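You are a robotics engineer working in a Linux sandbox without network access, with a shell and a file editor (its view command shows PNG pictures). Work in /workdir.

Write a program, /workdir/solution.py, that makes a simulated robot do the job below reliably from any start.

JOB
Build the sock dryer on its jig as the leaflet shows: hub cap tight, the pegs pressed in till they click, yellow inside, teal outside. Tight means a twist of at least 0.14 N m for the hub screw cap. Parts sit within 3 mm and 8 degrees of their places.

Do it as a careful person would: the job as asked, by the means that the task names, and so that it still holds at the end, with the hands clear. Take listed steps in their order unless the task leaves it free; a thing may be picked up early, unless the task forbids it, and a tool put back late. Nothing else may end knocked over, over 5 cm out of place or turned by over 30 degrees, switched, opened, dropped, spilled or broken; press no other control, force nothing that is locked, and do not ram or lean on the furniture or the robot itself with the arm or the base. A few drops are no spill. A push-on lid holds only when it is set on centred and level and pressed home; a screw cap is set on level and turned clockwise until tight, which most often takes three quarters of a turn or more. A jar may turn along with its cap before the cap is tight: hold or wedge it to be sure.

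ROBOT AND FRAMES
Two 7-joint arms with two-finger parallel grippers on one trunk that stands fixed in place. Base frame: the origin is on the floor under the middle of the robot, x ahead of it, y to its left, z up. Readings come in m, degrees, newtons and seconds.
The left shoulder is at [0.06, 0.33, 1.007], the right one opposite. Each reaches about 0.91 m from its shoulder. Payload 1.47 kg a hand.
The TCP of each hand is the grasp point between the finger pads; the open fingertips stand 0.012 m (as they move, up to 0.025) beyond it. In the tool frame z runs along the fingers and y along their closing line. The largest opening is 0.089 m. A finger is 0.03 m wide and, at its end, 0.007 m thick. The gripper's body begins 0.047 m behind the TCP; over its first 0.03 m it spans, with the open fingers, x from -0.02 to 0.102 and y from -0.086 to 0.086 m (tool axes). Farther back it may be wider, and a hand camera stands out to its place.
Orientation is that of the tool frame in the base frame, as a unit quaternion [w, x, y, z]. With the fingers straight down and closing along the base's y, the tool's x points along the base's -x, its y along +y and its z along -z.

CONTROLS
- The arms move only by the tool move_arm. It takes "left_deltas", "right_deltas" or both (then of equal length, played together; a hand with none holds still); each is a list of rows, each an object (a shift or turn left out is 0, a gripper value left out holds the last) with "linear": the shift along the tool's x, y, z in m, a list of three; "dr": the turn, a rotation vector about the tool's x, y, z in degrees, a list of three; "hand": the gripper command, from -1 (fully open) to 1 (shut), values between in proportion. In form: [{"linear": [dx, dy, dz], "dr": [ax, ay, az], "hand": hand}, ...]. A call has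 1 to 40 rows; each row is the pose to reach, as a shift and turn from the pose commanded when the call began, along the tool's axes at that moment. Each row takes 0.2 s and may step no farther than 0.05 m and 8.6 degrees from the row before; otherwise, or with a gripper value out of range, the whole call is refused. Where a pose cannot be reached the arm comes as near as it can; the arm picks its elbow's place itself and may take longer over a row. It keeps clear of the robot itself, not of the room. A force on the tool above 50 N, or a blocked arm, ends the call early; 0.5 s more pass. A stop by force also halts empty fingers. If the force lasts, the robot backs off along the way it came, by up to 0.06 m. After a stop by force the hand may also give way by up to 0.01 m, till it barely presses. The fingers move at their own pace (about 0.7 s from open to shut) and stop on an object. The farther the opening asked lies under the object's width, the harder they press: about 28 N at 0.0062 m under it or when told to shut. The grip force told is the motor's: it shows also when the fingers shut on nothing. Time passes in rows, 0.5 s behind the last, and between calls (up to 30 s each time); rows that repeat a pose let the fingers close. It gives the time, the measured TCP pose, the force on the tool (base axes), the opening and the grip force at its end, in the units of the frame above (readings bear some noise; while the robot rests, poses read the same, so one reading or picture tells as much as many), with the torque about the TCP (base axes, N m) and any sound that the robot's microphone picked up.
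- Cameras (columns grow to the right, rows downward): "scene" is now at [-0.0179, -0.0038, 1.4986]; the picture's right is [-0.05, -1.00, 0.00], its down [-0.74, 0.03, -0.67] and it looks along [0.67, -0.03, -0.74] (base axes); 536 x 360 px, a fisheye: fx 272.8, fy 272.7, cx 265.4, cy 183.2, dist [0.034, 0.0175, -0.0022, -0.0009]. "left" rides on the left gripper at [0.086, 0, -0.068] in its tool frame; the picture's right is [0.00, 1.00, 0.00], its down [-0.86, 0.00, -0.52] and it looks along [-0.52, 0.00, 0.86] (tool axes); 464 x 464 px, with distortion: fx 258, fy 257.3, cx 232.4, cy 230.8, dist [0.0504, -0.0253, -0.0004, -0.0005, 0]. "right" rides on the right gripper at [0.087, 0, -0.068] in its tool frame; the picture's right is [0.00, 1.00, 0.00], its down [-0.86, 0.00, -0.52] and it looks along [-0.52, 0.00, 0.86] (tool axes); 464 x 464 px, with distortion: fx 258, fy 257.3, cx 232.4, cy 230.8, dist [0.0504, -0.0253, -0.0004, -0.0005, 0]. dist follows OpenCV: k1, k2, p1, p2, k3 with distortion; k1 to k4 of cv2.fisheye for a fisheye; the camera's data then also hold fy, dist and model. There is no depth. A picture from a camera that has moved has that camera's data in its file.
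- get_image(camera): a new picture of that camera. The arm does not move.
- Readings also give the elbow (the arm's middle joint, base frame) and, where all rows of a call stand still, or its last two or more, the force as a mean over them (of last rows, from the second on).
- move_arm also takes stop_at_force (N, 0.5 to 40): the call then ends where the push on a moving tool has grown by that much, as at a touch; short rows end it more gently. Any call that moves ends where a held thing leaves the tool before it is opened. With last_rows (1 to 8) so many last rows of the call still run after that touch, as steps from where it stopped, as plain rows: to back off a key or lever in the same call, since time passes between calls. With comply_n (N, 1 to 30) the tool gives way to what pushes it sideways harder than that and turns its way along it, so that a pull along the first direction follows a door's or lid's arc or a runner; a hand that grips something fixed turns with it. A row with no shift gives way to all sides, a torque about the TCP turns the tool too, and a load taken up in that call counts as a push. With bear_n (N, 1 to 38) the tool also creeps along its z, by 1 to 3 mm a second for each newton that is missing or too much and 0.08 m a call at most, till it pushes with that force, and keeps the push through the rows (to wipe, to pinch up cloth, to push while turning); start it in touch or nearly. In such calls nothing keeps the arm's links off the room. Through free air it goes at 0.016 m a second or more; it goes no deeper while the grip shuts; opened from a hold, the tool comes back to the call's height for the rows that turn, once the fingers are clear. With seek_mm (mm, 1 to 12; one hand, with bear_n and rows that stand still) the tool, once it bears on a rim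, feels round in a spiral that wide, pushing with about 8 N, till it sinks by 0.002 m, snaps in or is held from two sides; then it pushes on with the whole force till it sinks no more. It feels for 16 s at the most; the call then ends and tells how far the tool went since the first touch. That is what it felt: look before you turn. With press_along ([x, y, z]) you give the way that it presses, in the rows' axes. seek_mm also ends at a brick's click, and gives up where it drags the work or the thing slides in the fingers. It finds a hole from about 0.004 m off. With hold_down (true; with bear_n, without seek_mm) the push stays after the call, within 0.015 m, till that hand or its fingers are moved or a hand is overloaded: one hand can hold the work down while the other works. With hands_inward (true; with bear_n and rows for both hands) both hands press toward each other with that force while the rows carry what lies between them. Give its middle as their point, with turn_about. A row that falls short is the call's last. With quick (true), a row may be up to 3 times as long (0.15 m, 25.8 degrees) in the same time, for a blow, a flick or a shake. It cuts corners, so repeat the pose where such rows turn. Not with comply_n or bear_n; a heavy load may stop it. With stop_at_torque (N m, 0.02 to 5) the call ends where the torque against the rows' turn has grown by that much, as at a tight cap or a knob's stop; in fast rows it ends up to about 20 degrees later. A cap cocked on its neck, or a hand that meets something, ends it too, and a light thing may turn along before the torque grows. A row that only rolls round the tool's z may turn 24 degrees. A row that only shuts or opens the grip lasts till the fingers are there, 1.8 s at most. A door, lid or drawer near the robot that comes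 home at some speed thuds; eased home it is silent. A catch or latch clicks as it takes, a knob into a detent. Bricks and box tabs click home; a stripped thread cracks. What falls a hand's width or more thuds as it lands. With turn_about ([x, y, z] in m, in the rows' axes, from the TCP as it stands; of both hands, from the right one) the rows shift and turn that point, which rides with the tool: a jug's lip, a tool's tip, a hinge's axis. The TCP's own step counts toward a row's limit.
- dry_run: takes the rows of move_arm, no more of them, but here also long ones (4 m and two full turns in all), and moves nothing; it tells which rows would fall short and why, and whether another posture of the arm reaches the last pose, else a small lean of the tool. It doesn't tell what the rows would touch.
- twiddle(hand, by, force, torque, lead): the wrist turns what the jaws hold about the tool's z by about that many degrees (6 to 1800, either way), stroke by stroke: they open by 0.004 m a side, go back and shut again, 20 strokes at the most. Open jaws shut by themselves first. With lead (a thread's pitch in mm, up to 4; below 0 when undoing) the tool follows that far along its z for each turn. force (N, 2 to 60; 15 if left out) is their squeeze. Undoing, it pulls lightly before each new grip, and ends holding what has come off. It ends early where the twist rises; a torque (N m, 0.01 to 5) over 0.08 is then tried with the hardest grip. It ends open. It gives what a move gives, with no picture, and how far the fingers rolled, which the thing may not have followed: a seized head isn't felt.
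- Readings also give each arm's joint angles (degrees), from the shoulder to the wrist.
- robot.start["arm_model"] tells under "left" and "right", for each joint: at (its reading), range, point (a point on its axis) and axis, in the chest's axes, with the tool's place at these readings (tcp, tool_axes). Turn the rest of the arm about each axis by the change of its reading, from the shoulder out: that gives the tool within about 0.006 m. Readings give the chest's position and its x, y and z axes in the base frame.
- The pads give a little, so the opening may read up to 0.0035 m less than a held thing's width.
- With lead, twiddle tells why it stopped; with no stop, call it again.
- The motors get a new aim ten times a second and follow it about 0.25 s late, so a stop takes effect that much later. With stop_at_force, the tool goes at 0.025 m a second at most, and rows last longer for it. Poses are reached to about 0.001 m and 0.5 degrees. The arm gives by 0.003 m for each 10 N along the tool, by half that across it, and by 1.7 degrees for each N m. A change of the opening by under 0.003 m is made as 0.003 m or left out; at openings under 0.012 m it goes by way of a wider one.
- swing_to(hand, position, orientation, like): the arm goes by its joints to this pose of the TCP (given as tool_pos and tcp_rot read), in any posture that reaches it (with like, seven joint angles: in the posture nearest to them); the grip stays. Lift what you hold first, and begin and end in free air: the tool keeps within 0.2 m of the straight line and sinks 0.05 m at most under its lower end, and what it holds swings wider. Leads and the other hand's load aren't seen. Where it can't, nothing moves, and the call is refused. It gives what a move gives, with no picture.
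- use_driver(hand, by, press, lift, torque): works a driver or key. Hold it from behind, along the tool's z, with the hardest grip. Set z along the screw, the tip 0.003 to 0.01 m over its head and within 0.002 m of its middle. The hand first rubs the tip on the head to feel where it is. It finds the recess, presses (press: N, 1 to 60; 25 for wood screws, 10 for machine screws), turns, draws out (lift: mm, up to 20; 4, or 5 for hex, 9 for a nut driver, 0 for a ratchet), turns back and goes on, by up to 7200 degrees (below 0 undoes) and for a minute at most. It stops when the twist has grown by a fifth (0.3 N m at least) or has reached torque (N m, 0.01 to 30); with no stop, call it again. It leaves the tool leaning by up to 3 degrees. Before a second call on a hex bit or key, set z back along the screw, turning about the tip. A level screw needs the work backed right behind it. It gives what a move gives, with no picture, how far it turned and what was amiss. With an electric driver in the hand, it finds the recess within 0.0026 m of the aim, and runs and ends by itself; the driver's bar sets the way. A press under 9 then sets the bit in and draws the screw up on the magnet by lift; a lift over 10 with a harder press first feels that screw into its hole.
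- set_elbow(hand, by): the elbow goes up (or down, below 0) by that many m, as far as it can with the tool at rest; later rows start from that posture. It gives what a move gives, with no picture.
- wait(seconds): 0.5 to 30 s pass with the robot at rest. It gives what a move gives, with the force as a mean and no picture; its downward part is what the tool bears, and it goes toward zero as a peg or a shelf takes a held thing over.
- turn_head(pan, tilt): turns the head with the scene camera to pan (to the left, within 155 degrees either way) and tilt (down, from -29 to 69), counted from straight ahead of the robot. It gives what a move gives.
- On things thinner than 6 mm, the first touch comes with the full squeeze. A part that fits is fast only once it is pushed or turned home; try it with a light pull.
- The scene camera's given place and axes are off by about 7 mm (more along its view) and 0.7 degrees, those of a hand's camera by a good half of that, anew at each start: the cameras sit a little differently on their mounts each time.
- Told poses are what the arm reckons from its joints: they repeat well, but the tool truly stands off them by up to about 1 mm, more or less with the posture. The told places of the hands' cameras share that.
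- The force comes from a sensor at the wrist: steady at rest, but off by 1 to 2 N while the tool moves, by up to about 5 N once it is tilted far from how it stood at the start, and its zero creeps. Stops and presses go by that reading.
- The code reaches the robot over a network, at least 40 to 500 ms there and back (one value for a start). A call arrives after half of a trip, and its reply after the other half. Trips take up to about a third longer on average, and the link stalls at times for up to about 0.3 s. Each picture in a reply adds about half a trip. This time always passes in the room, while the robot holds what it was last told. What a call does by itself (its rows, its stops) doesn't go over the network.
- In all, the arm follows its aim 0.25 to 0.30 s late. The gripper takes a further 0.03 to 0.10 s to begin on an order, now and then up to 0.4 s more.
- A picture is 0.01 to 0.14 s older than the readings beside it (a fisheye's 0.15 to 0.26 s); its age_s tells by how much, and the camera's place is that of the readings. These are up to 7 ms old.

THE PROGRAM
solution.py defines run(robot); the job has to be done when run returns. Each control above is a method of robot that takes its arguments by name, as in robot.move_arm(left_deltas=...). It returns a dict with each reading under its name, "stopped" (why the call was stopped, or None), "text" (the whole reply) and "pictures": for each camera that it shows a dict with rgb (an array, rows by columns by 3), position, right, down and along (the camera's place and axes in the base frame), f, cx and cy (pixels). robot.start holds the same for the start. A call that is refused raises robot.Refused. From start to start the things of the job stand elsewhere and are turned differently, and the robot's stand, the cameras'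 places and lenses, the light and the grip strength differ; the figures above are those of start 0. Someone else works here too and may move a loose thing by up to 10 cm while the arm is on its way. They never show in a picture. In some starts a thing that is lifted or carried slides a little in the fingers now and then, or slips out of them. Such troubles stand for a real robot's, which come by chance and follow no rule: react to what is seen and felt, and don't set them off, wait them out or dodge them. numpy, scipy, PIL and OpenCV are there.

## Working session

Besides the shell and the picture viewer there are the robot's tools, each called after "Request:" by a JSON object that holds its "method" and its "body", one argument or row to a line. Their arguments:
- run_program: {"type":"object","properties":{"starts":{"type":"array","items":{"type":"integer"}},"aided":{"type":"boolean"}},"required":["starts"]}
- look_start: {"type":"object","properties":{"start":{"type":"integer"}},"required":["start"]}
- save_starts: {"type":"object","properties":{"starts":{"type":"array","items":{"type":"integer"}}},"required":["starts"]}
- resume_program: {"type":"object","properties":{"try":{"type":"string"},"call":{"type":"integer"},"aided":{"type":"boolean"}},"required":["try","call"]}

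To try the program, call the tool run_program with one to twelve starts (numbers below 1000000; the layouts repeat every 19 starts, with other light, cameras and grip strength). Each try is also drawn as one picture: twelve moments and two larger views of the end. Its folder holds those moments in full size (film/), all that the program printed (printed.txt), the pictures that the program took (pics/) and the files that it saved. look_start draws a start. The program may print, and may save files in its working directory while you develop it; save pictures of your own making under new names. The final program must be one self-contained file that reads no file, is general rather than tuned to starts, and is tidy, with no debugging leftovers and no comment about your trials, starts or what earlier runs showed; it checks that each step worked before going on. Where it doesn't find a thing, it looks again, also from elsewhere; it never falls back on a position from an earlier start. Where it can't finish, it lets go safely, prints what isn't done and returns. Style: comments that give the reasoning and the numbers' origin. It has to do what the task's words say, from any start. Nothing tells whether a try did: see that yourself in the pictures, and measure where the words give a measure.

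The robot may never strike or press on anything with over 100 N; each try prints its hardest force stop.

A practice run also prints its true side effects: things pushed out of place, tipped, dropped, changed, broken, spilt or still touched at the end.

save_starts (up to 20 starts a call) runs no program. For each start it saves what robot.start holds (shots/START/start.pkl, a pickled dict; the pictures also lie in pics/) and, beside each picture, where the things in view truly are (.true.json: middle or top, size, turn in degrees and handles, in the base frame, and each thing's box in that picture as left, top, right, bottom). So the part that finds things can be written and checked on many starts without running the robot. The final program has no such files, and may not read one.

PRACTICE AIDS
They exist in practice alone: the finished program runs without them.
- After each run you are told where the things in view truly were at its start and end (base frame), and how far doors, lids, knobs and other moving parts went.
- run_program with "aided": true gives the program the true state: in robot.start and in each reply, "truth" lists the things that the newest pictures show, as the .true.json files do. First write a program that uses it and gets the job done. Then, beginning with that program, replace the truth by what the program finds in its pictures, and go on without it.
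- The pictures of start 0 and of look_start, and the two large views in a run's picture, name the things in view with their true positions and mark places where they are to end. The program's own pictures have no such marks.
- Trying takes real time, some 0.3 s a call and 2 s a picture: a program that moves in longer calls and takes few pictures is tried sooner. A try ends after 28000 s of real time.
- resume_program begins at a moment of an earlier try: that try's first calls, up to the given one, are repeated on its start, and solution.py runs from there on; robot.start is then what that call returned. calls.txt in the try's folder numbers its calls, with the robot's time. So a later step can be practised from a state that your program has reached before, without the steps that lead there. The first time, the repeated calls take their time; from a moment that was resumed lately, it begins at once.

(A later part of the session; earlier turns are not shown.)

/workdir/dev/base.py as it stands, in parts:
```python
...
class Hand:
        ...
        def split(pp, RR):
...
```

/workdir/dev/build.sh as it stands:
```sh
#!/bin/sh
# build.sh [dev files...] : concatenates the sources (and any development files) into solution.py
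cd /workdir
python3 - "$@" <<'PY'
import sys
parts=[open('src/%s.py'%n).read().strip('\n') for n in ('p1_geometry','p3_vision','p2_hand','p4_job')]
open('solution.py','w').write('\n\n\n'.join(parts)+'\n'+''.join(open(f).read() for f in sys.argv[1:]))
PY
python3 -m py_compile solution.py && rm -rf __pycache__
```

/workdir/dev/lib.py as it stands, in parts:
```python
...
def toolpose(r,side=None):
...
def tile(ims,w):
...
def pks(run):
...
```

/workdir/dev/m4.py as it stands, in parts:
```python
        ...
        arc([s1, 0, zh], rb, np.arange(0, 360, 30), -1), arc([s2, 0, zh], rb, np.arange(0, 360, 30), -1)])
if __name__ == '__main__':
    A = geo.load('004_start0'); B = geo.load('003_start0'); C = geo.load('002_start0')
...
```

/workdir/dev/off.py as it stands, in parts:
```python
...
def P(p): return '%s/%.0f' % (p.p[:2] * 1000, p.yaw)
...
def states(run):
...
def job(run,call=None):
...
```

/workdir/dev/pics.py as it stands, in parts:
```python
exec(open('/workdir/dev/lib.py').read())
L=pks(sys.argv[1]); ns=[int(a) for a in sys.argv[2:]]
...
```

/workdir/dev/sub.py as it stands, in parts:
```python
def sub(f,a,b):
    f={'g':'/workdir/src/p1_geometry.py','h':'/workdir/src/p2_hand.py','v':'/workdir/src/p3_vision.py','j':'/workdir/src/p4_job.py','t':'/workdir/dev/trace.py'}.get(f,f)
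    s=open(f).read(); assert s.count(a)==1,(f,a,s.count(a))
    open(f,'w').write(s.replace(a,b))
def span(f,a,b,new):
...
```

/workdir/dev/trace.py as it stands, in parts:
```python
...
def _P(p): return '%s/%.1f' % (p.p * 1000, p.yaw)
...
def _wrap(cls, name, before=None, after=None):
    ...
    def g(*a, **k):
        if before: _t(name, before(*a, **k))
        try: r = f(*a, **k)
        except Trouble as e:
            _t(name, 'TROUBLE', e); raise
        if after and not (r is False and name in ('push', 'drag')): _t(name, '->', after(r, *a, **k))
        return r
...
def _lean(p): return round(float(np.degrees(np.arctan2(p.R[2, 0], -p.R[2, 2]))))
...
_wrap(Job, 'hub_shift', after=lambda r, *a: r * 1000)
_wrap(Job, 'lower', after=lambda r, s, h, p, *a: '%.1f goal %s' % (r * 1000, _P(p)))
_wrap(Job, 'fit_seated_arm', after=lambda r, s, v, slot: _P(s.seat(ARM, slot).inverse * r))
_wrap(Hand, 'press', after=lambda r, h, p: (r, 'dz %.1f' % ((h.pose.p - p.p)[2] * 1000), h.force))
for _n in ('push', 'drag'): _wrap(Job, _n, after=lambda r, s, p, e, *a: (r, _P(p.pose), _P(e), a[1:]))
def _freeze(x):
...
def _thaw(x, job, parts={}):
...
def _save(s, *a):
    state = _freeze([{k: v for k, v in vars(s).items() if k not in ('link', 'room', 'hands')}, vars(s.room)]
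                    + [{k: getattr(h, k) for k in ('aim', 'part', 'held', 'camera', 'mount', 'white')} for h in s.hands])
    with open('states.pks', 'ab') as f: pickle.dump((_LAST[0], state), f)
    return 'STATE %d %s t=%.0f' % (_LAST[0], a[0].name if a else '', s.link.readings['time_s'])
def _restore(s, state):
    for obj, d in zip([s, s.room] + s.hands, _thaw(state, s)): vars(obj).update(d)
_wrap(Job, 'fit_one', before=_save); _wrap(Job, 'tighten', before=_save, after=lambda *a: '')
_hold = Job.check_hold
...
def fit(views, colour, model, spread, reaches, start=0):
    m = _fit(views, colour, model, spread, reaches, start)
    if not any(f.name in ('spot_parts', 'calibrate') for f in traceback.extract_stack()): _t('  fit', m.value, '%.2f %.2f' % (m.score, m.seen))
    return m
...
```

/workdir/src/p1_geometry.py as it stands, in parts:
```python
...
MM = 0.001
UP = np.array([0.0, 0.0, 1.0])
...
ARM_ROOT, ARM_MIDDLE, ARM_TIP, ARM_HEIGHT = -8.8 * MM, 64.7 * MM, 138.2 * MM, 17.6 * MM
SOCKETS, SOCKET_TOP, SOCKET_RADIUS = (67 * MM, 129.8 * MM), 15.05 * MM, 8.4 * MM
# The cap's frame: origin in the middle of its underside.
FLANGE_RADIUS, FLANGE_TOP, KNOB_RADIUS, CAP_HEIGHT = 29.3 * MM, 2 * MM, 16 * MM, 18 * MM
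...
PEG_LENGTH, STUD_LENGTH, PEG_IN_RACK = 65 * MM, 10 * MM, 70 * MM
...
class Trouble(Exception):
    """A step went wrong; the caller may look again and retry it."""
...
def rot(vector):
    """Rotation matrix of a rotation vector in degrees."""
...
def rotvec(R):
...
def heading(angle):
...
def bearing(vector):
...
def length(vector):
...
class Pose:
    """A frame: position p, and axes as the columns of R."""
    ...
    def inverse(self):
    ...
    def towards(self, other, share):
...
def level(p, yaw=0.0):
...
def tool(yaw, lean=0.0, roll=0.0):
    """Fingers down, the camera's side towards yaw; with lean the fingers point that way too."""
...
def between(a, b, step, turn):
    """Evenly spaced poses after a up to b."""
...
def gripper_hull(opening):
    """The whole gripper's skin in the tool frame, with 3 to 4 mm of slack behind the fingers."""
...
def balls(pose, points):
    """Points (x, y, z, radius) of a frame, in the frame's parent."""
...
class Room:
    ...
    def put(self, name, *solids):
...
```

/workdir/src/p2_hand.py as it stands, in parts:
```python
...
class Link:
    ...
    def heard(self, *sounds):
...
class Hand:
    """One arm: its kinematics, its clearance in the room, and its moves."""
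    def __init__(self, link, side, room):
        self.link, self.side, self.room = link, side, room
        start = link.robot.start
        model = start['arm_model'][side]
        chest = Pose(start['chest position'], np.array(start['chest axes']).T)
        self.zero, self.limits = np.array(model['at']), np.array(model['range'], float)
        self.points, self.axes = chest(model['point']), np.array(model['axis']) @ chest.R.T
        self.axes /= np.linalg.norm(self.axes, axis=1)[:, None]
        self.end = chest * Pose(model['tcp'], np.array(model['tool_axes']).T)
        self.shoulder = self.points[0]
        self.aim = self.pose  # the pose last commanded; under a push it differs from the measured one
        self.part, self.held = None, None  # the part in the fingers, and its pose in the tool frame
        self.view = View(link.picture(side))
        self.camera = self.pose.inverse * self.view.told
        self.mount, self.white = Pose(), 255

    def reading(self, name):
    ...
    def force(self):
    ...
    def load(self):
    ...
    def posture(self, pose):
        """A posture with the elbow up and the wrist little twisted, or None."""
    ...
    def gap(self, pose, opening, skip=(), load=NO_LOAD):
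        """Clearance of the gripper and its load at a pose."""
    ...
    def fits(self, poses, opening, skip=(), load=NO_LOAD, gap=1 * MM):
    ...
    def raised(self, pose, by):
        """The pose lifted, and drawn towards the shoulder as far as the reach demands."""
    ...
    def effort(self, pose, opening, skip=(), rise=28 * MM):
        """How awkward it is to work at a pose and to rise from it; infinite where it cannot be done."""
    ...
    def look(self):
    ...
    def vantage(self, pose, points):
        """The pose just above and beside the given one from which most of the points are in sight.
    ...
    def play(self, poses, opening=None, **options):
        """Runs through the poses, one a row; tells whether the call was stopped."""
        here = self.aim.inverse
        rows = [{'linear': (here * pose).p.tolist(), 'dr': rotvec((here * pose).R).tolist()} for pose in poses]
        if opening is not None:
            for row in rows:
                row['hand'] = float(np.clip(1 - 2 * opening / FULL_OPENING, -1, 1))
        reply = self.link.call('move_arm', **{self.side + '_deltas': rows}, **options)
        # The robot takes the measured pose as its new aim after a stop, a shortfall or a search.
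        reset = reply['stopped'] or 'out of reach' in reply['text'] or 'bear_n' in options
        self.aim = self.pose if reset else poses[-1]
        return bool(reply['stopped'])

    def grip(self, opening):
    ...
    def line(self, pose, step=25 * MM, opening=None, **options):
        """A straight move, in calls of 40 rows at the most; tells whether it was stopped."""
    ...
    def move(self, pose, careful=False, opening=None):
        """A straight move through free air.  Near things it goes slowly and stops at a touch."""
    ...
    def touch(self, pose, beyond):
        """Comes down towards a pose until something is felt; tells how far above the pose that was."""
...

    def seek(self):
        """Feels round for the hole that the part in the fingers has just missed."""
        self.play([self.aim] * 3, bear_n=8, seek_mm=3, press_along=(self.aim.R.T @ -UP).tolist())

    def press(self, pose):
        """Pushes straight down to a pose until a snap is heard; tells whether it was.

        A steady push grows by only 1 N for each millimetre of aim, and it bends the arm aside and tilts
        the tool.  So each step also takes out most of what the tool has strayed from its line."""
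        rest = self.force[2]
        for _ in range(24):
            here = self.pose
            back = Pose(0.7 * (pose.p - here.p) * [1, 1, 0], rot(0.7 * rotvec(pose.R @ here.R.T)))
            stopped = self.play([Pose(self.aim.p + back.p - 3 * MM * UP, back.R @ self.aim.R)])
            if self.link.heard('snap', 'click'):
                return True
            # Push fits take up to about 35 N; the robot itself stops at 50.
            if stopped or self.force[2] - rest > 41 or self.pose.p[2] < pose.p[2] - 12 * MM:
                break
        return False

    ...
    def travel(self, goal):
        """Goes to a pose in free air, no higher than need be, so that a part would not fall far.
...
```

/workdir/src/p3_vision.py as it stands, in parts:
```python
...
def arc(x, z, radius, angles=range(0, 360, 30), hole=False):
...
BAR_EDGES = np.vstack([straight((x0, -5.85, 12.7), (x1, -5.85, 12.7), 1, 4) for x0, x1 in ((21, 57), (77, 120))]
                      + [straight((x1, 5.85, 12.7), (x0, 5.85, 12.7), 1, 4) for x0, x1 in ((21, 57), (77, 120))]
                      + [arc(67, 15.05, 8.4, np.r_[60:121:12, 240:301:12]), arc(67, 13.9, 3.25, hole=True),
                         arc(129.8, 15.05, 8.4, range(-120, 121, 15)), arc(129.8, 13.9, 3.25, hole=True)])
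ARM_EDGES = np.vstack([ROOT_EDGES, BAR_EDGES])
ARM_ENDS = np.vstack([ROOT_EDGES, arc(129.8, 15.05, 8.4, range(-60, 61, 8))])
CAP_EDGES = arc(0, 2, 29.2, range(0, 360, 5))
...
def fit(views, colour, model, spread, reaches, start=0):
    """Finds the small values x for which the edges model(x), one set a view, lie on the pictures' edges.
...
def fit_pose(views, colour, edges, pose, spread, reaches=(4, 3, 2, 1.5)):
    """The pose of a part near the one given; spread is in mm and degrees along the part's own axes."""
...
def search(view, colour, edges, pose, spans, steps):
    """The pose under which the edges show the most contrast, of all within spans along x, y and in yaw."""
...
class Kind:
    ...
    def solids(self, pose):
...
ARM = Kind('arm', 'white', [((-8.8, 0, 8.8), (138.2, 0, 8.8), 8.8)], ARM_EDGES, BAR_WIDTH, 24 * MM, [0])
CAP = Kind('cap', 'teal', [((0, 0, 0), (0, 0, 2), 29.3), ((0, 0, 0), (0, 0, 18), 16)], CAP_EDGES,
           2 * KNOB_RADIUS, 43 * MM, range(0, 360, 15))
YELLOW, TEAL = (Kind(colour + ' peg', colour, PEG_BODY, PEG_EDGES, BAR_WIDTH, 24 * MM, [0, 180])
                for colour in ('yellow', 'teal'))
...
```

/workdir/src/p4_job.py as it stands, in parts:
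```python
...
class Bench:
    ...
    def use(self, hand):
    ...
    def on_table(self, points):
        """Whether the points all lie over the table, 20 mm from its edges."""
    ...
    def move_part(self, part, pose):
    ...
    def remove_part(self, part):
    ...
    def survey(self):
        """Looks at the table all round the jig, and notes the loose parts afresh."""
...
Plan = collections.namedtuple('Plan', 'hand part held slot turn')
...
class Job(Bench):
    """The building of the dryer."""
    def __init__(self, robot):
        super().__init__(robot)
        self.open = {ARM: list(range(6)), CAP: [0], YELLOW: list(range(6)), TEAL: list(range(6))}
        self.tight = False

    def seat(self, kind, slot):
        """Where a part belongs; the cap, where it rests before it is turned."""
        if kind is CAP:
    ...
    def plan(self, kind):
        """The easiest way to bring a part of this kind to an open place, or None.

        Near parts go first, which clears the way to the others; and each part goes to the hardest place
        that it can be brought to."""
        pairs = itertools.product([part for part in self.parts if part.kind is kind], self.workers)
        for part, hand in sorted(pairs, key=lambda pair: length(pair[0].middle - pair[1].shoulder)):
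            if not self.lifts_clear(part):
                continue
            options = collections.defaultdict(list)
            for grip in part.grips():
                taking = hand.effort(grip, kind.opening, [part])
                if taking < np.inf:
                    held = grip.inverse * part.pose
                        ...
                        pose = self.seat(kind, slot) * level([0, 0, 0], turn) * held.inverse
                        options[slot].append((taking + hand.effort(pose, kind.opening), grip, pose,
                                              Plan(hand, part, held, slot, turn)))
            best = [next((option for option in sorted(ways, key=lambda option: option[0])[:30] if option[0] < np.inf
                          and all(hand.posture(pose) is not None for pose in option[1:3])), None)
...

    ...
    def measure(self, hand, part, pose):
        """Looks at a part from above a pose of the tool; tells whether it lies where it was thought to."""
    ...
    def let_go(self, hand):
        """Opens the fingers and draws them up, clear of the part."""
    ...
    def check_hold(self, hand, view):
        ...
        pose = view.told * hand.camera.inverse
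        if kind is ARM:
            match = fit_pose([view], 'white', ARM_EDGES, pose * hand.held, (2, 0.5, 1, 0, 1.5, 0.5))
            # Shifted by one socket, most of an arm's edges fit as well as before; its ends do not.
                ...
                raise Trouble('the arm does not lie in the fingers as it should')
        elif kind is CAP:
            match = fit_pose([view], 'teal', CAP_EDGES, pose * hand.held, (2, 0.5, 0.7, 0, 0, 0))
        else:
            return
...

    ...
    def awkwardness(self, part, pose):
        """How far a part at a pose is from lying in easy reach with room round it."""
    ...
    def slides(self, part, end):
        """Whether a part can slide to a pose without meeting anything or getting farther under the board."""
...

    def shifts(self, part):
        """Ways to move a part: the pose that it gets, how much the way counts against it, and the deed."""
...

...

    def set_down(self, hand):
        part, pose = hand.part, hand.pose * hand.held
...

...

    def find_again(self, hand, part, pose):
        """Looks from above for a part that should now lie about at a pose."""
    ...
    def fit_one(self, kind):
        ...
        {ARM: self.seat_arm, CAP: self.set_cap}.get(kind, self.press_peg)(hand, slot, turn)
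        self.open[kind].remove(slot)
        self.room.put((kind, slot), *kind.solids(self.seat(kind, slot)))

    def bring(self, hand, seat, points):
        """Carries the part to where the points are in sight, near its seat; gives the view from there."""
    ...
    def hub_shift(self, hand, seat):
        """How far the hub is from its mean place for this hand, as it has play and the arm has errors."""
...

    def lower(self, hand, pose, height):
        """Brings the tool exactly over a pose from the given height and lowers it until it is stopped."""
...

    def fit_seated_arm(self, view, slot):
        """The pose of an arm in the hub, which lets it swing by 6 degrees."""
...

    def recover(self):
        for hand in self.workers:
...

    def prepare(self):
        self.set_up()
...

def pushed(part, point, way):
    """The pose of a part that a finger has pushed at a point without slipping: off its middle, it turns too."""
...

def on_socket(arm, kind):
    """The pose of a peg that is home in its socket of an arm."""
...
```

Request:
{"method": "resume_program", "body": {
  "try": "020_start39",
  "call": 253
}}

```text
start 39: the program ran to its end; ended at 515 s after 67 calls; force stops 0; side effects: none; picture: runs/024_start39/film.png
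truly, at the start (base frame, m): sock dryer arm middle [0.528, 0.296, 0.739], turned 79.0 degrees; sock dryer arm middle [0.59, 0.328, 0.739], turned 84.0 degrees; sock dryer arm middle [0.641, 0.327, 0.739], turned 85.0 degrees; sock dryer arm middle [0.71, 0.342, 0.739], turned 70.0 degrees; sock dryer arm middle [0.783, 0.363, 0.739], turned 89.0 degrees; sock dryer arm middle [0.877, 0.336, 0.739], turned 109.0 degrees; yellow sock peg middle [0.604, -0.228, 0.767], turned 0.0 degrees; teal sock peg middle [0.712, -0.228, 0.767], turned 0.0 degrees; yellow sock peg middle [0.604, -0.27, 0.767], turned 0.0 degrees; teal sock peg middle [0.712, -0.27, 0.767], turned 0.0 degrees; yellow sock peg middle [0.604, -0.312, 0.767], turned 0.0 degrees; teal sock peg middle [0.712, -0.312, 0.767], turned 0.0 degrees; yellow sock peg middle [0.658, -0.228, 0.767], turned 0.0 degrees; teal sock peg middle [0.766, -0.228, 0.767], turned 0.0 degrees; yellow sock peg middle [0.658, -0.27, 0.767], turned 0.0 degrees; teal sock peg middle [0.766, -0.27, 0.767], turned 0.0 degrees
truly, at the end (base frame, m): sock dryer arm middle [0.71, -0.058, 0.817], turned -90.0 degrees; sock dryer arm middle [0.788, 0.076, 0.817], turned 30.0 degrees; sock dryer arm middle [0.787, -0.014, 0.817], turned -31.0 degrees; sock dryer arm middle [0.711, 0.122, 0.817], turned 90.0 degrees; sock dryer arm middle [0.633, -0.014, 0.817], turned -150.0 degrees; sock dryer arm middle [0.867, 0.298, 0.739], turned 111.0 degrees; yellow sock peg middle [0.604, -0.228, 0.767], turned 0.0 degrees; yellow sock peg middle [0.604, -0.27, 0.767], turned 0.0 degrees; yellow sock peg middle [0.604, -0.312, 0.767], turned 0.0 degrees; teal sock peg middle [0.712, -0.312, 0.767], turned 0.0 degrees; yellow sock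 peg middle [0.658, -0.228, 0.767], turned 0.0 degrees; yellow sock peg middle [0.658, -0.27, 0.767], turned 0.0 degrees; yellow sock peg middle [0.658, -0.312, 0.767], turned 0.0 degrees; hub screw cap middle [0.882, -0.2, 0.739], turned -118.0 degrees
(np.float64(3.5104816358513578), 0, 35, 0)
touch -0.004630676832429015 [0.5 1.3 0. ]
pressed [0.5 1.3 0.1]
drag [844.1 347.2 764.8] [ 0.7  1.2 -0.1]
drag [816.1 336.2 764.7] [0.6 1.1 0.1]
moved [ 48.5 -78.1   0. ] wanted [-56.4 -20.5   0. ] turn 2.2344487535033437
(np.float64(7.188933191665688), 0, 55, 0)
touch 0.0004033457092426085 [0.9 1.7 0.6]
pressed [0.3 1.9 2.7]
drag [893.3 242.  769.1] [1.9 2.2 3. ]
drag [863.1 242.  769. ] [1.7 1.9 2.6]
moved [-60.5   0.4  -0.1] wanted [-60.   0.   0.] turn -0.02710359999666423
(np.float64(3.520983539388684), 0, 35, 0)
touch 0.0009550588464122267 [0.8 1.  0.8]
pressed [1.1 0.8 2.7]
drag [872.3 259.4 771.4] [0.4 0.2 3.1]
drag [872.6 279.6 771.3] [1.2 0.1 3.3]
moved [-0.5 39.5  0. ] wanted [ 0. 40.  0.] turn 0.04455133472818318
```

```bash
cd /workdir
cat > /tmp/e.py <<'E'
exec(open('/workdir/dev/sub.py').read())
span('j','    def shifts(self, part):','    def find_again(self','''    def fingertips(self, part):
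        """Poses in which the shut fingers' lowest edge rests on top of a part, the easiest first."""
        hull, found = gripper_hull(0)[:, :3], []
        for hand in self.workers:
            azimuth = hand.azimuth(part.middle)
            if part.kind is ARM:  # on the bar, either side of the middle socket
                spots = part.pose([[38 * MM, 0, BAR_TOP], [98 * MM, 0, BAR_TOP]])
            else:
                spots = [part.pose.p + CAP_HEIGHT * UP - 7 * MM * heading(azimuth)]
            for spot, askew, lean, spin in itertools.product(spots, (0, -15, 15, -30, 30, -50, 50),
                                                             (0, 12, 24, 35, 45, 55), range(-90, 91, 30)):
                R = tool(azimuth + askew, lean) @ rot(spin * UP)
                heights = hull @ R[2]
                pose = Pose(spot - R @ hull[heights < heights.min() + 0.1 * MM].mean(0), R)
                found.append((hand.effort(pose, 0, [part], rise=0) + abs(askew) / 100, hand, pose))
        return [(hand, pose) for effort, hand, pose in sorted(found, key=lambda way: way[0]) if effort < np.inf]

    def shift(self, kind):
        """Slides a part that cannot be taken where it lies, by the way that gains the most."""
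        parts, options = [part for part in self.parts if part.kind is kind], []
        for part in parts:
            now = self.awkwardness(part, part.pose)
            for angle, distance in itertools.product(range(0, 360, 10), np.array([20, 40, 65, 90, 130, 180]) * MM):
                way = distance * heading(angle)
                after = self.awkwardness(part, part.pose + way) + 0.1 * distance
                # Where no way gains anything, the next best one still changes what there is to choose from.
                options.append((after > now - 5 * MM, now, after, part, way))
        fingertips = functools.cache(self.fingertips)
        for *_, part, way in sorted(options, key=lambda option: option[:3]):
            for hand, start in fingertips(part) if self.slides(part, part.pose + way) else []:
                ends = [hand.raised(pose, 25 * MM) for pose in (start, start + way)]
                if (hand.fits(between(start, start + way, 15 * MM, 1) + ends, 0, [part], gap=3 * MM)
                        and all(hand.posture(pose) is not None for pose in ends)):
                    return self.slide(self.use(hand), part, start, way)
        raise Trouble(f'no {kind.name} lies where it can be taken' if parts else f'no {kind.name} is in sight')

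    def slide(self, hand, part, start, way):
        """Presses on a part with some 3 N and draws it along: the fingers grip it better than the table does."""
        hand.grip(0)
        before = part.middle
        if not self.measure(hand, part, start):
            return
        # Pressed behind its middle, a narrow arm does not tip over.
        start = start + (part.middle - before - 2.5 * MM * way / length(way))
        hand.travel(hand.raised(start, 25 * MM))
        hand.move(hand.raised(start, 6 * MM), careful=True)
        if hand.touch(start, 6 * MM) > -4 * MM:
            hand.play([hand.pose + -2 * MM * UP])
            hand.line(hand.aim + way, 5 * MM, stop_at_force=10)
        hand.move(hand.raised(hand.pose, 25 * MM))
        self.find_again(hand, part, part.pose + way)

''')
span('j','def pushed(part','def on_socket','')
sub('g',"SOCKETS, SOCKET_TOP, SOCKET_RADIUS = (67 * MM, 129.8 * MM), 15.05 * MM, 8.4 * MM","SOCKETS, SOCKET_TOP, BAR_TOP = (67 * MM, 129.8 * MM), 15.05 * MM, 12.7 * MM")
sub('t',"for _n in ('push', 'drag'): _wrap(Job, _n, after=lambda r, s, p, e, *a: (r, _P(p.pose), _P(e), a[1:]))","_wrap(Job, 'slide', before=lambda s, h, p, st, w: (_P(p.pose), w * 1000, 'tilt %.0f yaw %.0f' % (np.degrees(np.arccos(-st.R[2, 2])), st.yaw)), after=lambda r, s, h, p, *a: _P(p.pose))")
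sub('t'," and not (r is False and name in ('push', 'drag'))","")
E
python3 /tmp/e.py
cat > dev/t10.py <<'E'
exec(open('/workdir/dev/off.py').read())
def clear(j,kind,out):
    def slide(hand,part,start,way):
        hand.vantage(start,part.pose(part.kind.edges[:,:3]))
        out.append('%s by %s tilt %.0f'%(P(part.pose),way[:2]*1000,np.degrees(np.arccos(-start.R[2,2])))); j.move_part(part,part.pose+way)
    j.slide=slide; j.use=lambda h:h
    for i in range(14):
        if not any(p.kind is kind for p in j.parts): return True
        pl=j.plan(kind)
        if pl: j.remove_part(pl.part); j.open[kind].remove(pl.slot); j.room.put((kind,pl.slot),*kind.solids(j.seat(kind,pl.slot))); continue
        try: j.shift(kind)
        except Trouble as e: out.append('FAIL %s %s'%(e,[P(p.pose) for p in j.parts if p.kind is kind])); return False
    out.append('LOOP')
if __name__=='__main__':
  for run,kind in (('020_start39',ARM),('020_start52',ARM),('020_start56',CAP)):
    j=job(run); out=[]; t=time.time(); print(run,clear(j,kind,out),out,'%.0fs'%(time.time()-t))
E
python3 dev/t10.py
```

```text
020_start39 True ['[949.2 197.4]/111 by [-169.1   61.6] tilt 45'] 0s
020_start52 True ['[775.5 201.6]/86 by [-57.9  68.9] tilt 12', '[822.5 240.1]/80 by [-112.6   65. ] tilt 24'] 1s
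020_start56 True ['[ 874.6 -130.5]/0 by [-32.5 -56.3] tilt 35'] 1s
```

```bash
cd /workdir; cat > dev/t11.py <<'E'
exec(open('/workdir/dev/t10.py').read().split("if __name__")[0])
import json,glob,copy
rng=np.random.default_rng(int(sys.argv[1])); N=int(sys.argv[2])
def layout(s):
    seen={}
    for f in glob.glob('/workdir/shots/%d/pics/*.true.json'%s):
        for t in json.load(open(f)):
            if 'arm' in t['name']: seen[tuple(t['centre'])]=t['yaw']
    return [level([*c[:2],.73],y)*Pose([-ARM_MIDDLE,0,0]) for c,y in seen.items()]
def fresh(run):
    _thaw.__defaults__[0].clear(); return job(run,min(states(run)))
bad=0;slides=0;t0=time.time()
for it in range(N):
    s=rng.choice([k for k in range(19) if k!=6]); rotated=rng.random()<0.15
    j=fresh('020_start44' if rotated else '020_start52')
    old=Pose(*[level([.7105,.0305,0]).p]); M=level(j.hub.p*[1,1,0],45*rotated)*level([-.7105,-.0305,0])
    arms=[p for p in j.parts if p.kind is ARM]
    for p,pose in zip(arms,layout(s)): j.move_part(p,M*pose)
    cap=next(p for p in j.parts if p.kind is CAP); j.move_part(cap,level(M([rng.uniform(.82,.91),rng.uniform(-.22,-.12),.73])))
    def move(part):
        for _ in range(50):
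            pose=part.pose+rng.uniform(.04,.1)*heading(rng.uniform(0,360)); skin=balls(pose,part.kind.skin); mid=skin[:,:3].mean(0)
            if j.room.gap(skin,(part,'table','jig','hub'))>3*MM and min(length(mid-h.shoulder) for h in j.hands)<.91 and j.on_table(skin[:,:3]) and length((mid-j.hub.p)[:2])>.175: return j.move_part(part,pose)
    move(arms[rng.integers(6)]); move(cap)
    out=[]; ok=clear(j,ARM,out) and clear(j,CAP,out); slides+=len(out)
    if not ok: bad+=1; print(s,rotated,out[-3:])
print('bad',bad,'of',N,'slides',slides,'%.0fs'%(time.time()-t0))
E
(python3 dev/t11.py 1 40 & python3 dev/t11.py 2 40; wait) 2>&1 | cut -c1-260
```

```text
Traceback (most recent call last):
  File "/workdir/dev/t11.py", line 18, in <module>
    for p,pose in zip(arms,layout(s)): j.move_part(p,M*pose)
                           ~~~~~~^^^
  File "/workdir/dev/t11.py", line 8, in layout
    if 'arm' in t['name']: seen[tuple(t['centre'])]=t['yaw']
                ~^^^^^^^^
TypeError: string indices must be integers, not 'str'
Traceback (most recent call last):
  File "/workdir/dev/t11.py", line 18, in <module>
    for p,pose in zip(arms,layout(s)): j.move_part(p,M*pose)
                           ~~~~~~^^^
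  File "/workdir/dev/t11.py", line 8, in layout
    if 'arm' in t['name']: seen[tuple(t['centre'])]=t['yaw']
                ~^^^^^^^^
TypeError: string indices must be integers, not 'str'
```

```bash
cd /workdir; sed -i "s/for t in json.load(open(f)):/for t in (lambda d: d if isinstance(d,list) else d['things'])(json.load(open(f))):/" dev/t11.py; export OMP_NUM_THREADS=1 OPENBLAS_NUM_THREADS=1; (python3 dev/t11.py 1 40 & python3 dev/t11.py 2 40; wait) 2>&1 | cut -c1-260
```

```text
9 False ['[875.2 264.1]/116 by [-155.9   90. ] tilt 24', '[670.4 180.7]/87 by [15.6 88.6] tilt 0', "FAIL no cap lies where it can be taken ['[ 750.  -146.1]/0']"]
9 False ['[875.2 264.1]/116 by [-155.9   90. ] tilt 24', '[670.4 180.7]/87 by [15.6 88.6] tilt 0', "FAIL no cap lies where it can be taken ['[866.8 -67.3]/0']"]
17 False ['[785.8 238.6]/90 by [-68.9  57.9] tilt 12', '[850.5 240.7]/67 by [-155.9   90. ] tilt 35', "FAIL no cap lies where it can be taken ['[878.9 -96.6]/0']"]
bad 3 of 40 slides 72 59s
13 False ['[856.6 318.8]/114 by [-128.    22.6] tilt 24', "FAIL no cap lies where it can be taken ['[863.5 -58.5]/0']"]
14 False ['[877.3 302.4]/84 by [-99.6  83.6] tilt 35', '[774.3 200.7]/86 by [-57.9  68.9] tilt 12', "FAIL no cap lies where it can be taken ['[ 809.7 -124.5]/0']"]
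10 False ['[857.7 231.6]/89 by [-155.9   90. ] tilt 35', "FAIL no cap lies where it can be taken ['[838.9 -94.6]/0']"]
11 False ['[842.9 307.4]/99 by [-122.2   44.5] tilt 24', "FAIL no cap lies where it can be taken ['[ 807.8 -127.5]/0']"]
11 False ['[842.9 307.4]/99 by [-122.2   44.5] tilt 24', "FAIL no cap lies where it can be taken ['[ 819.7 -115.5]/0']"]
7 False ['[715.  210.6]/100 by [ 0. 65.] tilt 0', '[890.9 182.5]/110 by [-155.9   90. ] tilt 35', "FAIL no cap lies where it can be taken ['[872.7 -63.2]/0']"]
9 False ['[875.2 264.1]/116 by [-155.9   90. ] tilt 24', '[670.4 180.7]/87 by [15.6 88.6] tilt 0', "FAIL no cap lies where it can be taken ['[ 887.1 -101.1]/0']"]
11 False ['[810.5 371. ]/99 by [-90.   0.] tilt 12', "FAIL no cap lies where it can be taken ['[867.2 -87.1]/0']"]
9 True ['[346.2 601.1]/132 by [-45.   77.9] tilt 0', '[336.3 493.3]/139 by [-99.6  83.6] tilt 0', "FAIL no cap lies where it can be taken ['[665.1 535.3]/0']"]
bad 9 of 40 slides 74 62s
```

```bash
cd /workdir
cat > /tmp/e.py <<'E'
exec(open('/workdir/dev/sub.py').read())
sub('j',"                spots = [part.pose.p + CAP_HEIGHT * UP - 7 * MM * heading(azimuth)]","""                spots = [part.pose.p + CAP_HEIGHT * UP - 9 * MM * heading(angle)
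                         for angle in (azimuth, bearing(self.hub.p - part.middle))]""")
E
python3 /tmp/e.py
cat > /tmp/t.py <<'E'
exec(open('/workdir/dev/lib.py').read())
L=pks('019_start0'); ims=[]
for n,(p,r) in L.items():
    if r.get('held') and 'peg' in r['held'][0]:
        T=toolpose(r); lean=np.degrees(np.arctan2(T.R[2,0],-T.R[2,2])); print(n,r['side'],round(lean),r['held'][1]*1000)
        im=cv2.resize(p['rgb'][180:400,172:292,::-1],None,fx=3,fy=3,interpolation=cv2.INTER_CUBIC); cv2.putText(im,'%d %d'%(n,lean),(5,20),0,0.7,(0,0,255),2); ims.append(im)
tile(ims[:1]+ims[1::2],4)
E
python3 /tmp/t.py; ls runs | head -14 | tr '\n' ' '
```

```text
319 right 48 [1.49 0.   9.76]
324 right 48 [1.49 0.   9.76]
354 right 48 [1.2  0.   9.46]
359 right 48 [1.2  0.   9.46]
387 right 36 [-0.49  0.    4.25]
391 right 36 [-0.49  0.    4.25]
002_start0 003_start0 004_start0 005_start0 006_start0 007_start0 008_start0 009_start0 010_start0 011_start0 012_start21 012_start24 012_start25 012_start28 
```

View /tmp/v.png

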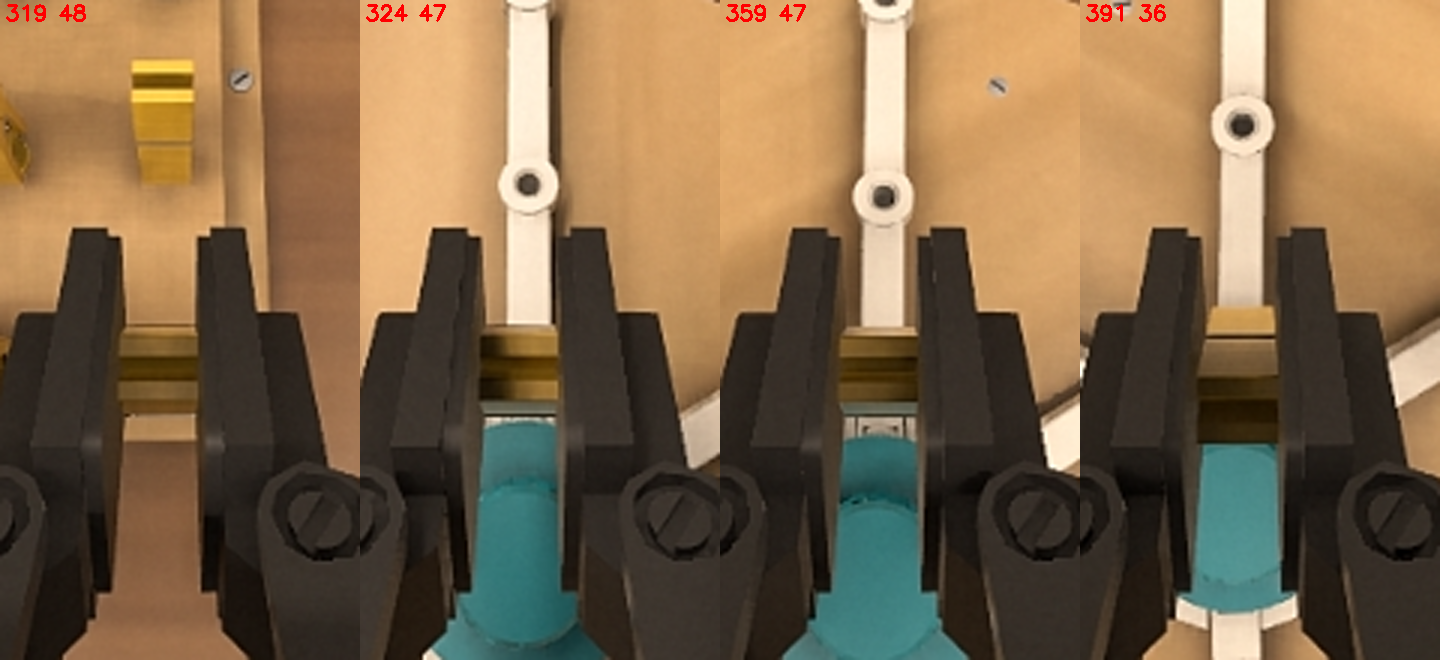

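```bash
cd /workdir; cat > dev/e14.py <<'E'

_TILTS = [4, -4, 0, 6, -2.5, -6, 4, -4, 0, 6, -2.5, -6]
def press_peg(self, hand, slot, turn):
    kind, line = hand.part.kind, self.seat(ARM, slot)
    socket = arc(SOCKETS[kind is TEAL] / MM, 15, 10)[:, :3]
    view = self.bring(hand, on_socket(line, kind) * turn, line(np.vstack([socket] * 12 + [BAR_EDGES[:, :3]])))
    arm = self.fit_seated_arm(view, slot)
    true = on_socket(arm, kind) * turn * hand.held.inverse
    tilt = _TILTS.pop(0)
    pose = true * Pose([0, 0, .02]) * Pose(R=rot([0, tilt, 0])) * Pose([0, 0, -.02])
    stud = lambda p: (true * hand.held).inverse((p * hand.held)([0, 0, -PEG_LENGTH])) * 1000 + [0, 0, 65]
    h = self.lower(hand, pose, STUD_LENGTH + 6 * MM)
    print(kind.name, 'lean', _lean(true), 'tilt', tilt, 'stud', stud(pose), 'touch %.1f' % (h * 1000))
    t = self.link.readings['time_s']
    hand.play([hand.aim] * 3, bear_n=8, seek_mm=6, press_along=(hand.aim.R.T @ -UP).tolist())
    print('   seek', stud(hand.pose), hand.force, '%.0fs' % (self.link.readings['time_s'] - t), [l[:200] for l in self.link.readings['text'].split('\n') if not l.startswith(('left', 'right', 'chest', 'head', 'time', 'stops so'))])
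    pose = Pose(np.r_[hand.pose.p[:2], pose.p[2]], pose.R)
    snapped = self.link.heard('snap') or hand.press(pose)
    print('   press', snapped, stud(hand.pose), hand.force)
    pose = Pose(np.r_[pose.p[:2], hand.pose.p[2]], pose.R)
    hand.play([pose] * 2)
    if not snapped: raise SystemExit
    self.let_go(hand)
Job.press_peg = press_peg
E
python3 dev/resume.py 019_start0 308 dev/e14.py
```

```text
(no output)
```

Request:
{"method": "resume_program", "body": {
  "try": "019_start0",
  "call": 308
}}

```text
start 0: the program ran to its end; ended at 941 s after 133 calls; force stops 0; side effects: sd yellow5 is still touched; picture: runs/025_start0/film.png
truly, at the start (base frame, m): sock dryer arm middle [0.555, 0.327, 0.739], turned 78.0 degrees; sock dryer arm middle [0.614, 0.26, 0.739], turned 85.0 degrees; sock dryer arm middle [0.663, 0.357, 0.739], turned 92.0 degrees; sock dryer arm middle [0.729, 0.306, 0.739], turned 90.0 degrees; sock dryer arm middle [0.775, 0.288, 0.739], turned 86.0 degrees; sock dryer arm middle [0.831, 0.285, 0.739], turned 77.0 degrees; yellow sock peg middle [0.604, -0.228, 0.767], turned 0.0 degrees; teal sock peg middle [0.712, -0.228, 0.767], turned 0.0 degrees; yellow sock peg middle [0.604, -0.27, 0.767], turned 0.0 degrees; teal sock peg middle [0.712, -0.27, 0.767], turned 0.0 degrees; yellow sock peg middle [0.604, -0.312, 0.767], turned 0.0 degrees; teal sock peg middle [0.712, -0.312, 0.767], turned 0.0 degrees; yellow sock peg middle [0.658, -0.228, 0.767], turned 0.0 degrees; teal sock peg middle [0.766, -0.228, 0.767], turned 0.0 degrees; yellow sock peg middle [0.658, -0.27, 0.767], turned 0.0 degrees; teal sock peg middle [0.766, -0.27, 0.767], turned 0.0 degrees
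truly, at the end (base frame, m): sock dryer arm middle [0.709, -0.058, 0.817], turned -91.0 degrees; sock dryer arm middle [0.71, 0.121, 0.817], turned 91.0 degrees; sock dryer arm middle [0.788, 0.077, 0.817], turned 31.0 degrees; sock dryer arm middle [0.632, 0.076, 0.817], turned 151.0 degrees; sock dryer arm middle [0.633, -0.014, 0.817], turned -149.0 degrees; sock dryer arm middle [0.788, -0.014, 0.817], turned -31.0 degrees; yellow sock peg middle [0.791, 0.079, 0.846], turned 29.0 degrees; teal sock peg middle [0.712, -0.228, 0.767], turned 0.0 degrees; yellow sock peg middle [0.791, -0.016, 0.846], turned -27.0 degrees; teal sock peg middle [0.712, -0.27, 0.767], turned 0.0 degrees; yellow sock peg middle [0.71, 0.123, 0.846], turned 91.0 degrees; teal sock peg middle [0.712, -0.312, 0.767], turned 0.0 degrees; yellow sock peg middle [0.658, -0.228, 0.767], turned 0.0 degrees; yellow sock peg middle [0.658, -0.27, 0.767], turned 0.0 degrees; yellow sock peg middle [0.707, -0.05, 0.854], turned 90.0 degrees; teal sock peg middle [0.766, -0.312, 0.767], turned 0.0 degrees
yellow peg lean 48 tilt 4 stud [ 4.  -0.  -0.3] touch 10.0
   seek [-2.7  0.4  6.7] [-0.1 -2.4 10. ] 18s ['the right tool went since the first touch: [-0.0019, -0.0076, -0.0035]']
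   press True [-2.1  1.  -0.4] [ 3.7  2.5 24.5]
yellow peg lean 48 tilt -4 stud [-3.9  0.   0.6] touch 9.8
   seek [ 3.5 -6.   5.5] [ 1.9 -2.5  8.4] 18s ['the right tool went since the first touch: [0.003, -0.0095, -0.005]']
   press True [ 2.8 -5.4  0.7] [ 0.  -1.  22.4]
yellow peg lean 36 tilt 0 stud [0. 0. 0.] touch 7.9
   seek [3.5 5.4 4.4] [-6.8 -1.3  9.5] 18s ['the right tool went since the first touch: [0.0003, 0.0063, -0.0034]']
   press True [ 5.4  4.3 -0.9] [ 2.2  2.  21. ]
yellow peg lean 9 tilt 6 stud [ 4.4  0.  -0.1] touch 10.4
   seek [14.1  3.   8.5] [1.9 0.3 6.9] 18s ['the right tool went since the first touch: [-0.004, 0.0097, -0.002]']
   press False [15.7  1.2  7.2] [-0.7 -0.8  2.9]
```

```bash
cd /workdir
cat > /tmp/e.py <<'E'
exec(open('/workdir/dev/sub.py').read())
span('h','    def seek(self):','    def press(self','''    def feel(self, pose, limit):
        """Sets the part down at a pose; tells whether it found its hole or pin.

        Where it stands higher than the limit it may have slid in the fingers, which it can only do along
        the pads.  So it is tried every 2 mm along them, and left at the lowest place."""
        def height(step):
            place = pose + 2 * MM * step * heading(pose.yaw)
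            if heights:
                clear = max(heights.values()) + 3 * MM
                self.play([self.pose + (clear + pose.p[2] - self.pose.p[2]) * UP, place + clear * UP])
            return self.touch(place, 4 * MM)

        heights = {}
        heights[0] = height(0)
        while True:
            best = min(heights, key=heights.get)
            # Touches repeat to 0.4 mm, and a chamfer lets a part down by 1.5 mm.
            found = heights[best] < limit or max(heights.values()) - heights[best] > 0.9 * MM
            untried = [step for step in ((best - 1, best + 1) if found else (1, -1, 2, -2, 3, -3))
                       if step not in heights and abs(step) < 5]
            if heights[best] < limit or not untried:
                break
            heights[untried[0]] = height(untried[0])
        if best != list(heights)[-1]:
            height(best)
        return found

''')
sub('h','''        the tool.  So each step also takes out most of what the tool has strayed from its line."""
        rest = self.force[2]
        for _ in range(24):
            here = self.pose
            back = Pose(0.7 * (pose.p - here.p) * [1, 1, 0], rot(0.7 * rotvec(pose.R @ here.R.T)))
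''','''        the tool.  So each step also takes out most of what the tool has strayed from its line.  A peg that
        has slid is set upright by that as well, once the push holds it in its socket."""
        rest, first = self.force[2], self.pose
        for step in range(24):
            here, line = self.pose, first.towards(pose, np.clip((step - 1) / 3, 0, 1))
            back = Pose(0.7 * (line.p - here.p) * [1, 1, 0], rot(0.7 * rotvec(pose.R @ here.R.T)))
''')
sub('h',"""        # The robot takes the measured pose as its new aim after a stop, a shortfall or a search.
        reset = reply['stopped'] or 'out of reach' in reply['text'] or 'bear_n' in options
        self.aim = self.pose if reset else poses[-1]
""","""        # The robot takes the measured pose as its new aim after a stop or a shortfall.
        self.aim = self.pose if reply['stopped'] or 'out of reach' in reply['text'] else poses[-1]
""")
sub('h',"self.part, self.held = None, None  # the part in the fingers, and its pose in the tool frame","self.part, self.held = None, None  # the part in the fingers, and its pose in the tool frame")
span('j','    def lower(self, hand','    def fit_seated_arm','''    def lower(self, hand, pose, height, limit):
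        """Brings the tool exactly over a pose and sets the part down; tells whether it found its hole or pin."""
        if not hand.fits([pose], hand.opening, [(CAP, 0)], gap=0):
            raise Trouble(f'the {hand.part.kind.name} is held so that it cannot be fitted')
        hand.travel(hand.raised(pose, height + 12 * MM))
        hand.move(pose + height * UP, careful=True)
        return hand.feel(pose, limit)

    def seat_arm(self, hand, slot, turn):
        seat = self.seat(ARM, slot)
        seat = seat + self.hub_shift(hand, seat)
        pose = seat * hand.held.inverse
        self.lower(hand, pose, ARM_HEIGHT + 3 * MM, 2 * MM)
        if hand.pose.p[2] > pose.p[2] + 4 * MM:
            raise Trouble('the arm does not go down on its pin')
        self.let_go(hand)
        match = fit_pose([hand.look()], 'white', ARM_EDGES, seat, (1.5, 1.5, 1.5, 0, 1, 2))
        # The hub has 3 mm of play; an arm that is not on its pin stands at least 6 mm higher.
        if match.score < 0.6 or np.any(np.abs(match.value.p - seat.p) > np.array([5, 5, 3]) * MM):
            raise Trouble('the arm does not lie in its slot')

    def set_cap(self, hand, slot, turn):
        seat = self.seat(CAP, slot) * turn
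        seat = seat + self.hub_shift(hand, seat)
        # On top of the post it would stand 4 mm higher.
        if not self.lower(hand, seat * hand.held.inverse, 9 * MM, 2.5 * MM):
            raise Trouble('the cap does not go onto its post')
        self.let_go(hand)

    def press_peg(self, hand, slot, turn):
        kind, line = hand.part.kind, self.seat(ARM, slot)
        socket = arc(SOCKETS[kind is TEAL] / MM, 15, 10)[:, :3]
        view = self.bring(hand, on_socket(line, kind) * turn, line(np.vstack([socket] * 12 + [BAR_EDGES[:, :3]])))
        arm = self.fit_seated_arm(view, slot)
        pose = on_socket(arm, kind) * turn * hand.held.inverse
        if not self.lower(hand, pose, STUD_LENGTH + 6 * MM, STUD_LENGTH - 1 * MM):
            raise Trouble(f'the {kind.name} does not find its socket')
        snapped = hand.press(pose)
        # The arm can still swing on its pin: while the push eases, the peg brings it onto its line.
        pose = Pose(np.r_[pose.p[:2], hand.pose.p[2]], pose.R)
        hand.play([level(arm.p, line.yaw) * arm.inverse * pose if snapped else pose] * 2)
        # Should the click have gone unheard, a light pull tells that the peg is fast.
        if not snapped and not hand.line(pose + 12 * MM * UP, 2 * MM, stop_at_force=4):
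            raise Trouble(f'the {kind.name} did not click')
        self.let_go(hand)

''')
span('j','        if kind is ARM:\n            match = fit_pose([view], \'white\', ARM_EDGES, pose * hand.held','        elif kind is CAP:','''        if kind is ARM:  # when it slides, it tilts about the middle of the pads
            pads = Pose([0, 0, 20 * MM])
            guesses = [pads * Pose(R=rot([0, tilt, 0])) * pads.inverse * hand.held for tilt in (0, -3, 3, -6, 6, -9, 9)]
            match = max((fit_pose([view], 'white', ARM_EDGES, pose * guess, (3, 0.5, 2, 0, 3, 0.5), (5, 3, 2, 1.5))
                         for guess in guesses), key=lambda match: match.score)
            # Shifted by one socket, most of an arm's edges fit as well as before; its ends do not.
            if min(match.score, fit_pose([view], 'white', ARM_ENDS, match.value, np.zeros(6), [1.5]).score) < 0.6:
                raise Trouble('the arm does not lie in the fingers as it should')
''')
sub('j',"match = fit_pose([view], 'teal', CAP_EDGES, pose * hand.held, (2, 0.5, 0.7, 0, 0, 0))","""match = fit_pose([view], 'teal', CAP_EDGES, pose * hand.held, (2, 2, 1, 0, 0, 0))""")
span('j','    def recover(self):','    def prepare','''    def put_back(self, hand):
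        """Puts the part in the fingers down where it came from."""
        kind, pose = hand.part.kind, hand.part.pose * hand.held.inverse
        hand.travel(hand.raised(pose, 32 * MM))
        hand.move(pose + 20 * MM * UP, careful=True)
        if not hand.feel(pose, 6 * MM) and kind in (YELLOW, TEAL):
            raise Trouble(f'the {kind.name} does not go back into the rack')
        self.let_go(hand)

    def recover(self):
        """After a trouble, frees the hands and looks at everything afresh."""
        for hand in self.workers:
            hand.aim = hand.pose
            if hand.part is not None and hand.opening < hand.part.kind.width - 2.5 * MM:
                hand.part = None
            if hand.part is None and hand.reading('grip_force') > 5:
                hand.grip(hand.opening + 12 * MM)
            if hand.gap(hand.pose, hand.opening, load=hand.load) < 20 * MM:
                hand.move(hand.raised(hand.pose, 30 * MM), careful=True)
            if hand.part is not None:
                self.put_back(hand)
        self.survey()

    def persist(self, step, done):
        """Repeats a step until it is done, with a fresh look after each trouble."""
        muddled = False
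        for _ in range(60):
            try:
                if muddled:
                    self.recover()
                    muddled = False
                if done():
                    return
                step()
            except Trouble as trouble:
                self.troubles += 1
                if self.troubles > 5:
                    raise
                print(f'Looking again, as {trouble}.')
                muddled = True
        raise Trouble('it makes no headway')

''')
sub('j',"        self.tight = False\n","        self.tight = False\n        self.troubles = 0  # since the last part was fitted\n        self.dice = np.random.default_rng(0)\n")
sub('j',"        self.open[kind].remove(slot)\n","        self.open[kind].remove(slot)\n        self.troubles = 0\n")
sub('j',"""                        options[slot].append((taking + hand.effort(pose, kind.opening), grip, pose,
                                              Plan(hand, part, held, slot, turn)))
""","""                        effort = taking + hand.effort(pose, kind.opening) + self.troubles * self.dice.random()
                        options[slot].append((effort, grip, pose, Plan(hand, part, held, slot, turn)))
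""")
sub('j','''        that it can be brought to."""''','''        that it can be brought to.  After troubles, chance varies the choice."""''')
span('j','    def set_down(self','    def ','') if 'def set_down' in open('/workdir/src/p4_job.py').read() else None
sub('t',"""_wrap(Job, 'lower', after=lambda r, s, h, p, *a: '%.1f goal %s' % (r * 1000, _P(p)))""","""_wrap(Hand, 'touch', after=lambda r, h, p, *a: '%.1f' % (r * 1000))
_wrap(Job, 'put_back', after=lambda *a: '')""")
sub('t',"""    if not any(f.name in ('spot_parts', 'calibrate') for f in traceback.extract_stack())""","""    if not any(f.name in ('spot_parts', 'calibrate', 'check_hold') for f in traceback.extract_stack())""")
sub('t',"def _restore(s, state):\n    for obj, d in zip([s, s.room] + s.hands, _thaw(state, s)): vars(obj).update(d)","def _restore(s, state):\n    for obj, d in zip([s, s.room] + s.hands, _thaw(state, s)): vars(obj).update(d)\n    s.troubles = 0")
sub('t',"('link', 'room', 'hands')","('link', 'room', 'hands', 'dice')")
E
python3 /tmp/e.py
cat > dev/e14.py <<'E'

_TILTS = [4, -4, 0, 6, -2.5, -6, 4, -4, 0, 6, -2.5, -6]
_lower = Job.lower
def lower(self, hand, true, height, limit):
    tilt = _TILTS.pop(0)
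    pose = true * Pose([0, 0, .02]) * Pose(R=rot([0, tilt, 0])) * Pose([0, 0, -.02]) + -1.3 * MM * UP * 0
    pose = pose + -1.3 * MM * UP
    r = _lower(self, hand, pose, height, limit)
    stud = (true * hand.held).inverse((hand.pose * hand.held)([0, 0, -PEG_LENGTH])) * 1000 + [0, 0, 65]
    print(hand.part.kind.name, hand.side, 'lean', _lean(true), 'tilt', tilt, r, 'stud', stud)
    _POSE[:] = [pose]
    return r
_POSE = []
_press = Hand.press
def press(h, pose):
    r = _press(h, _POSE[0]); print('   ', r, h.force); return r
Job.lower, Hand.press = lower, press
E
python3 dev/resume.py 019_start0 308 dev/e14.py
```

```text
(no output)
```

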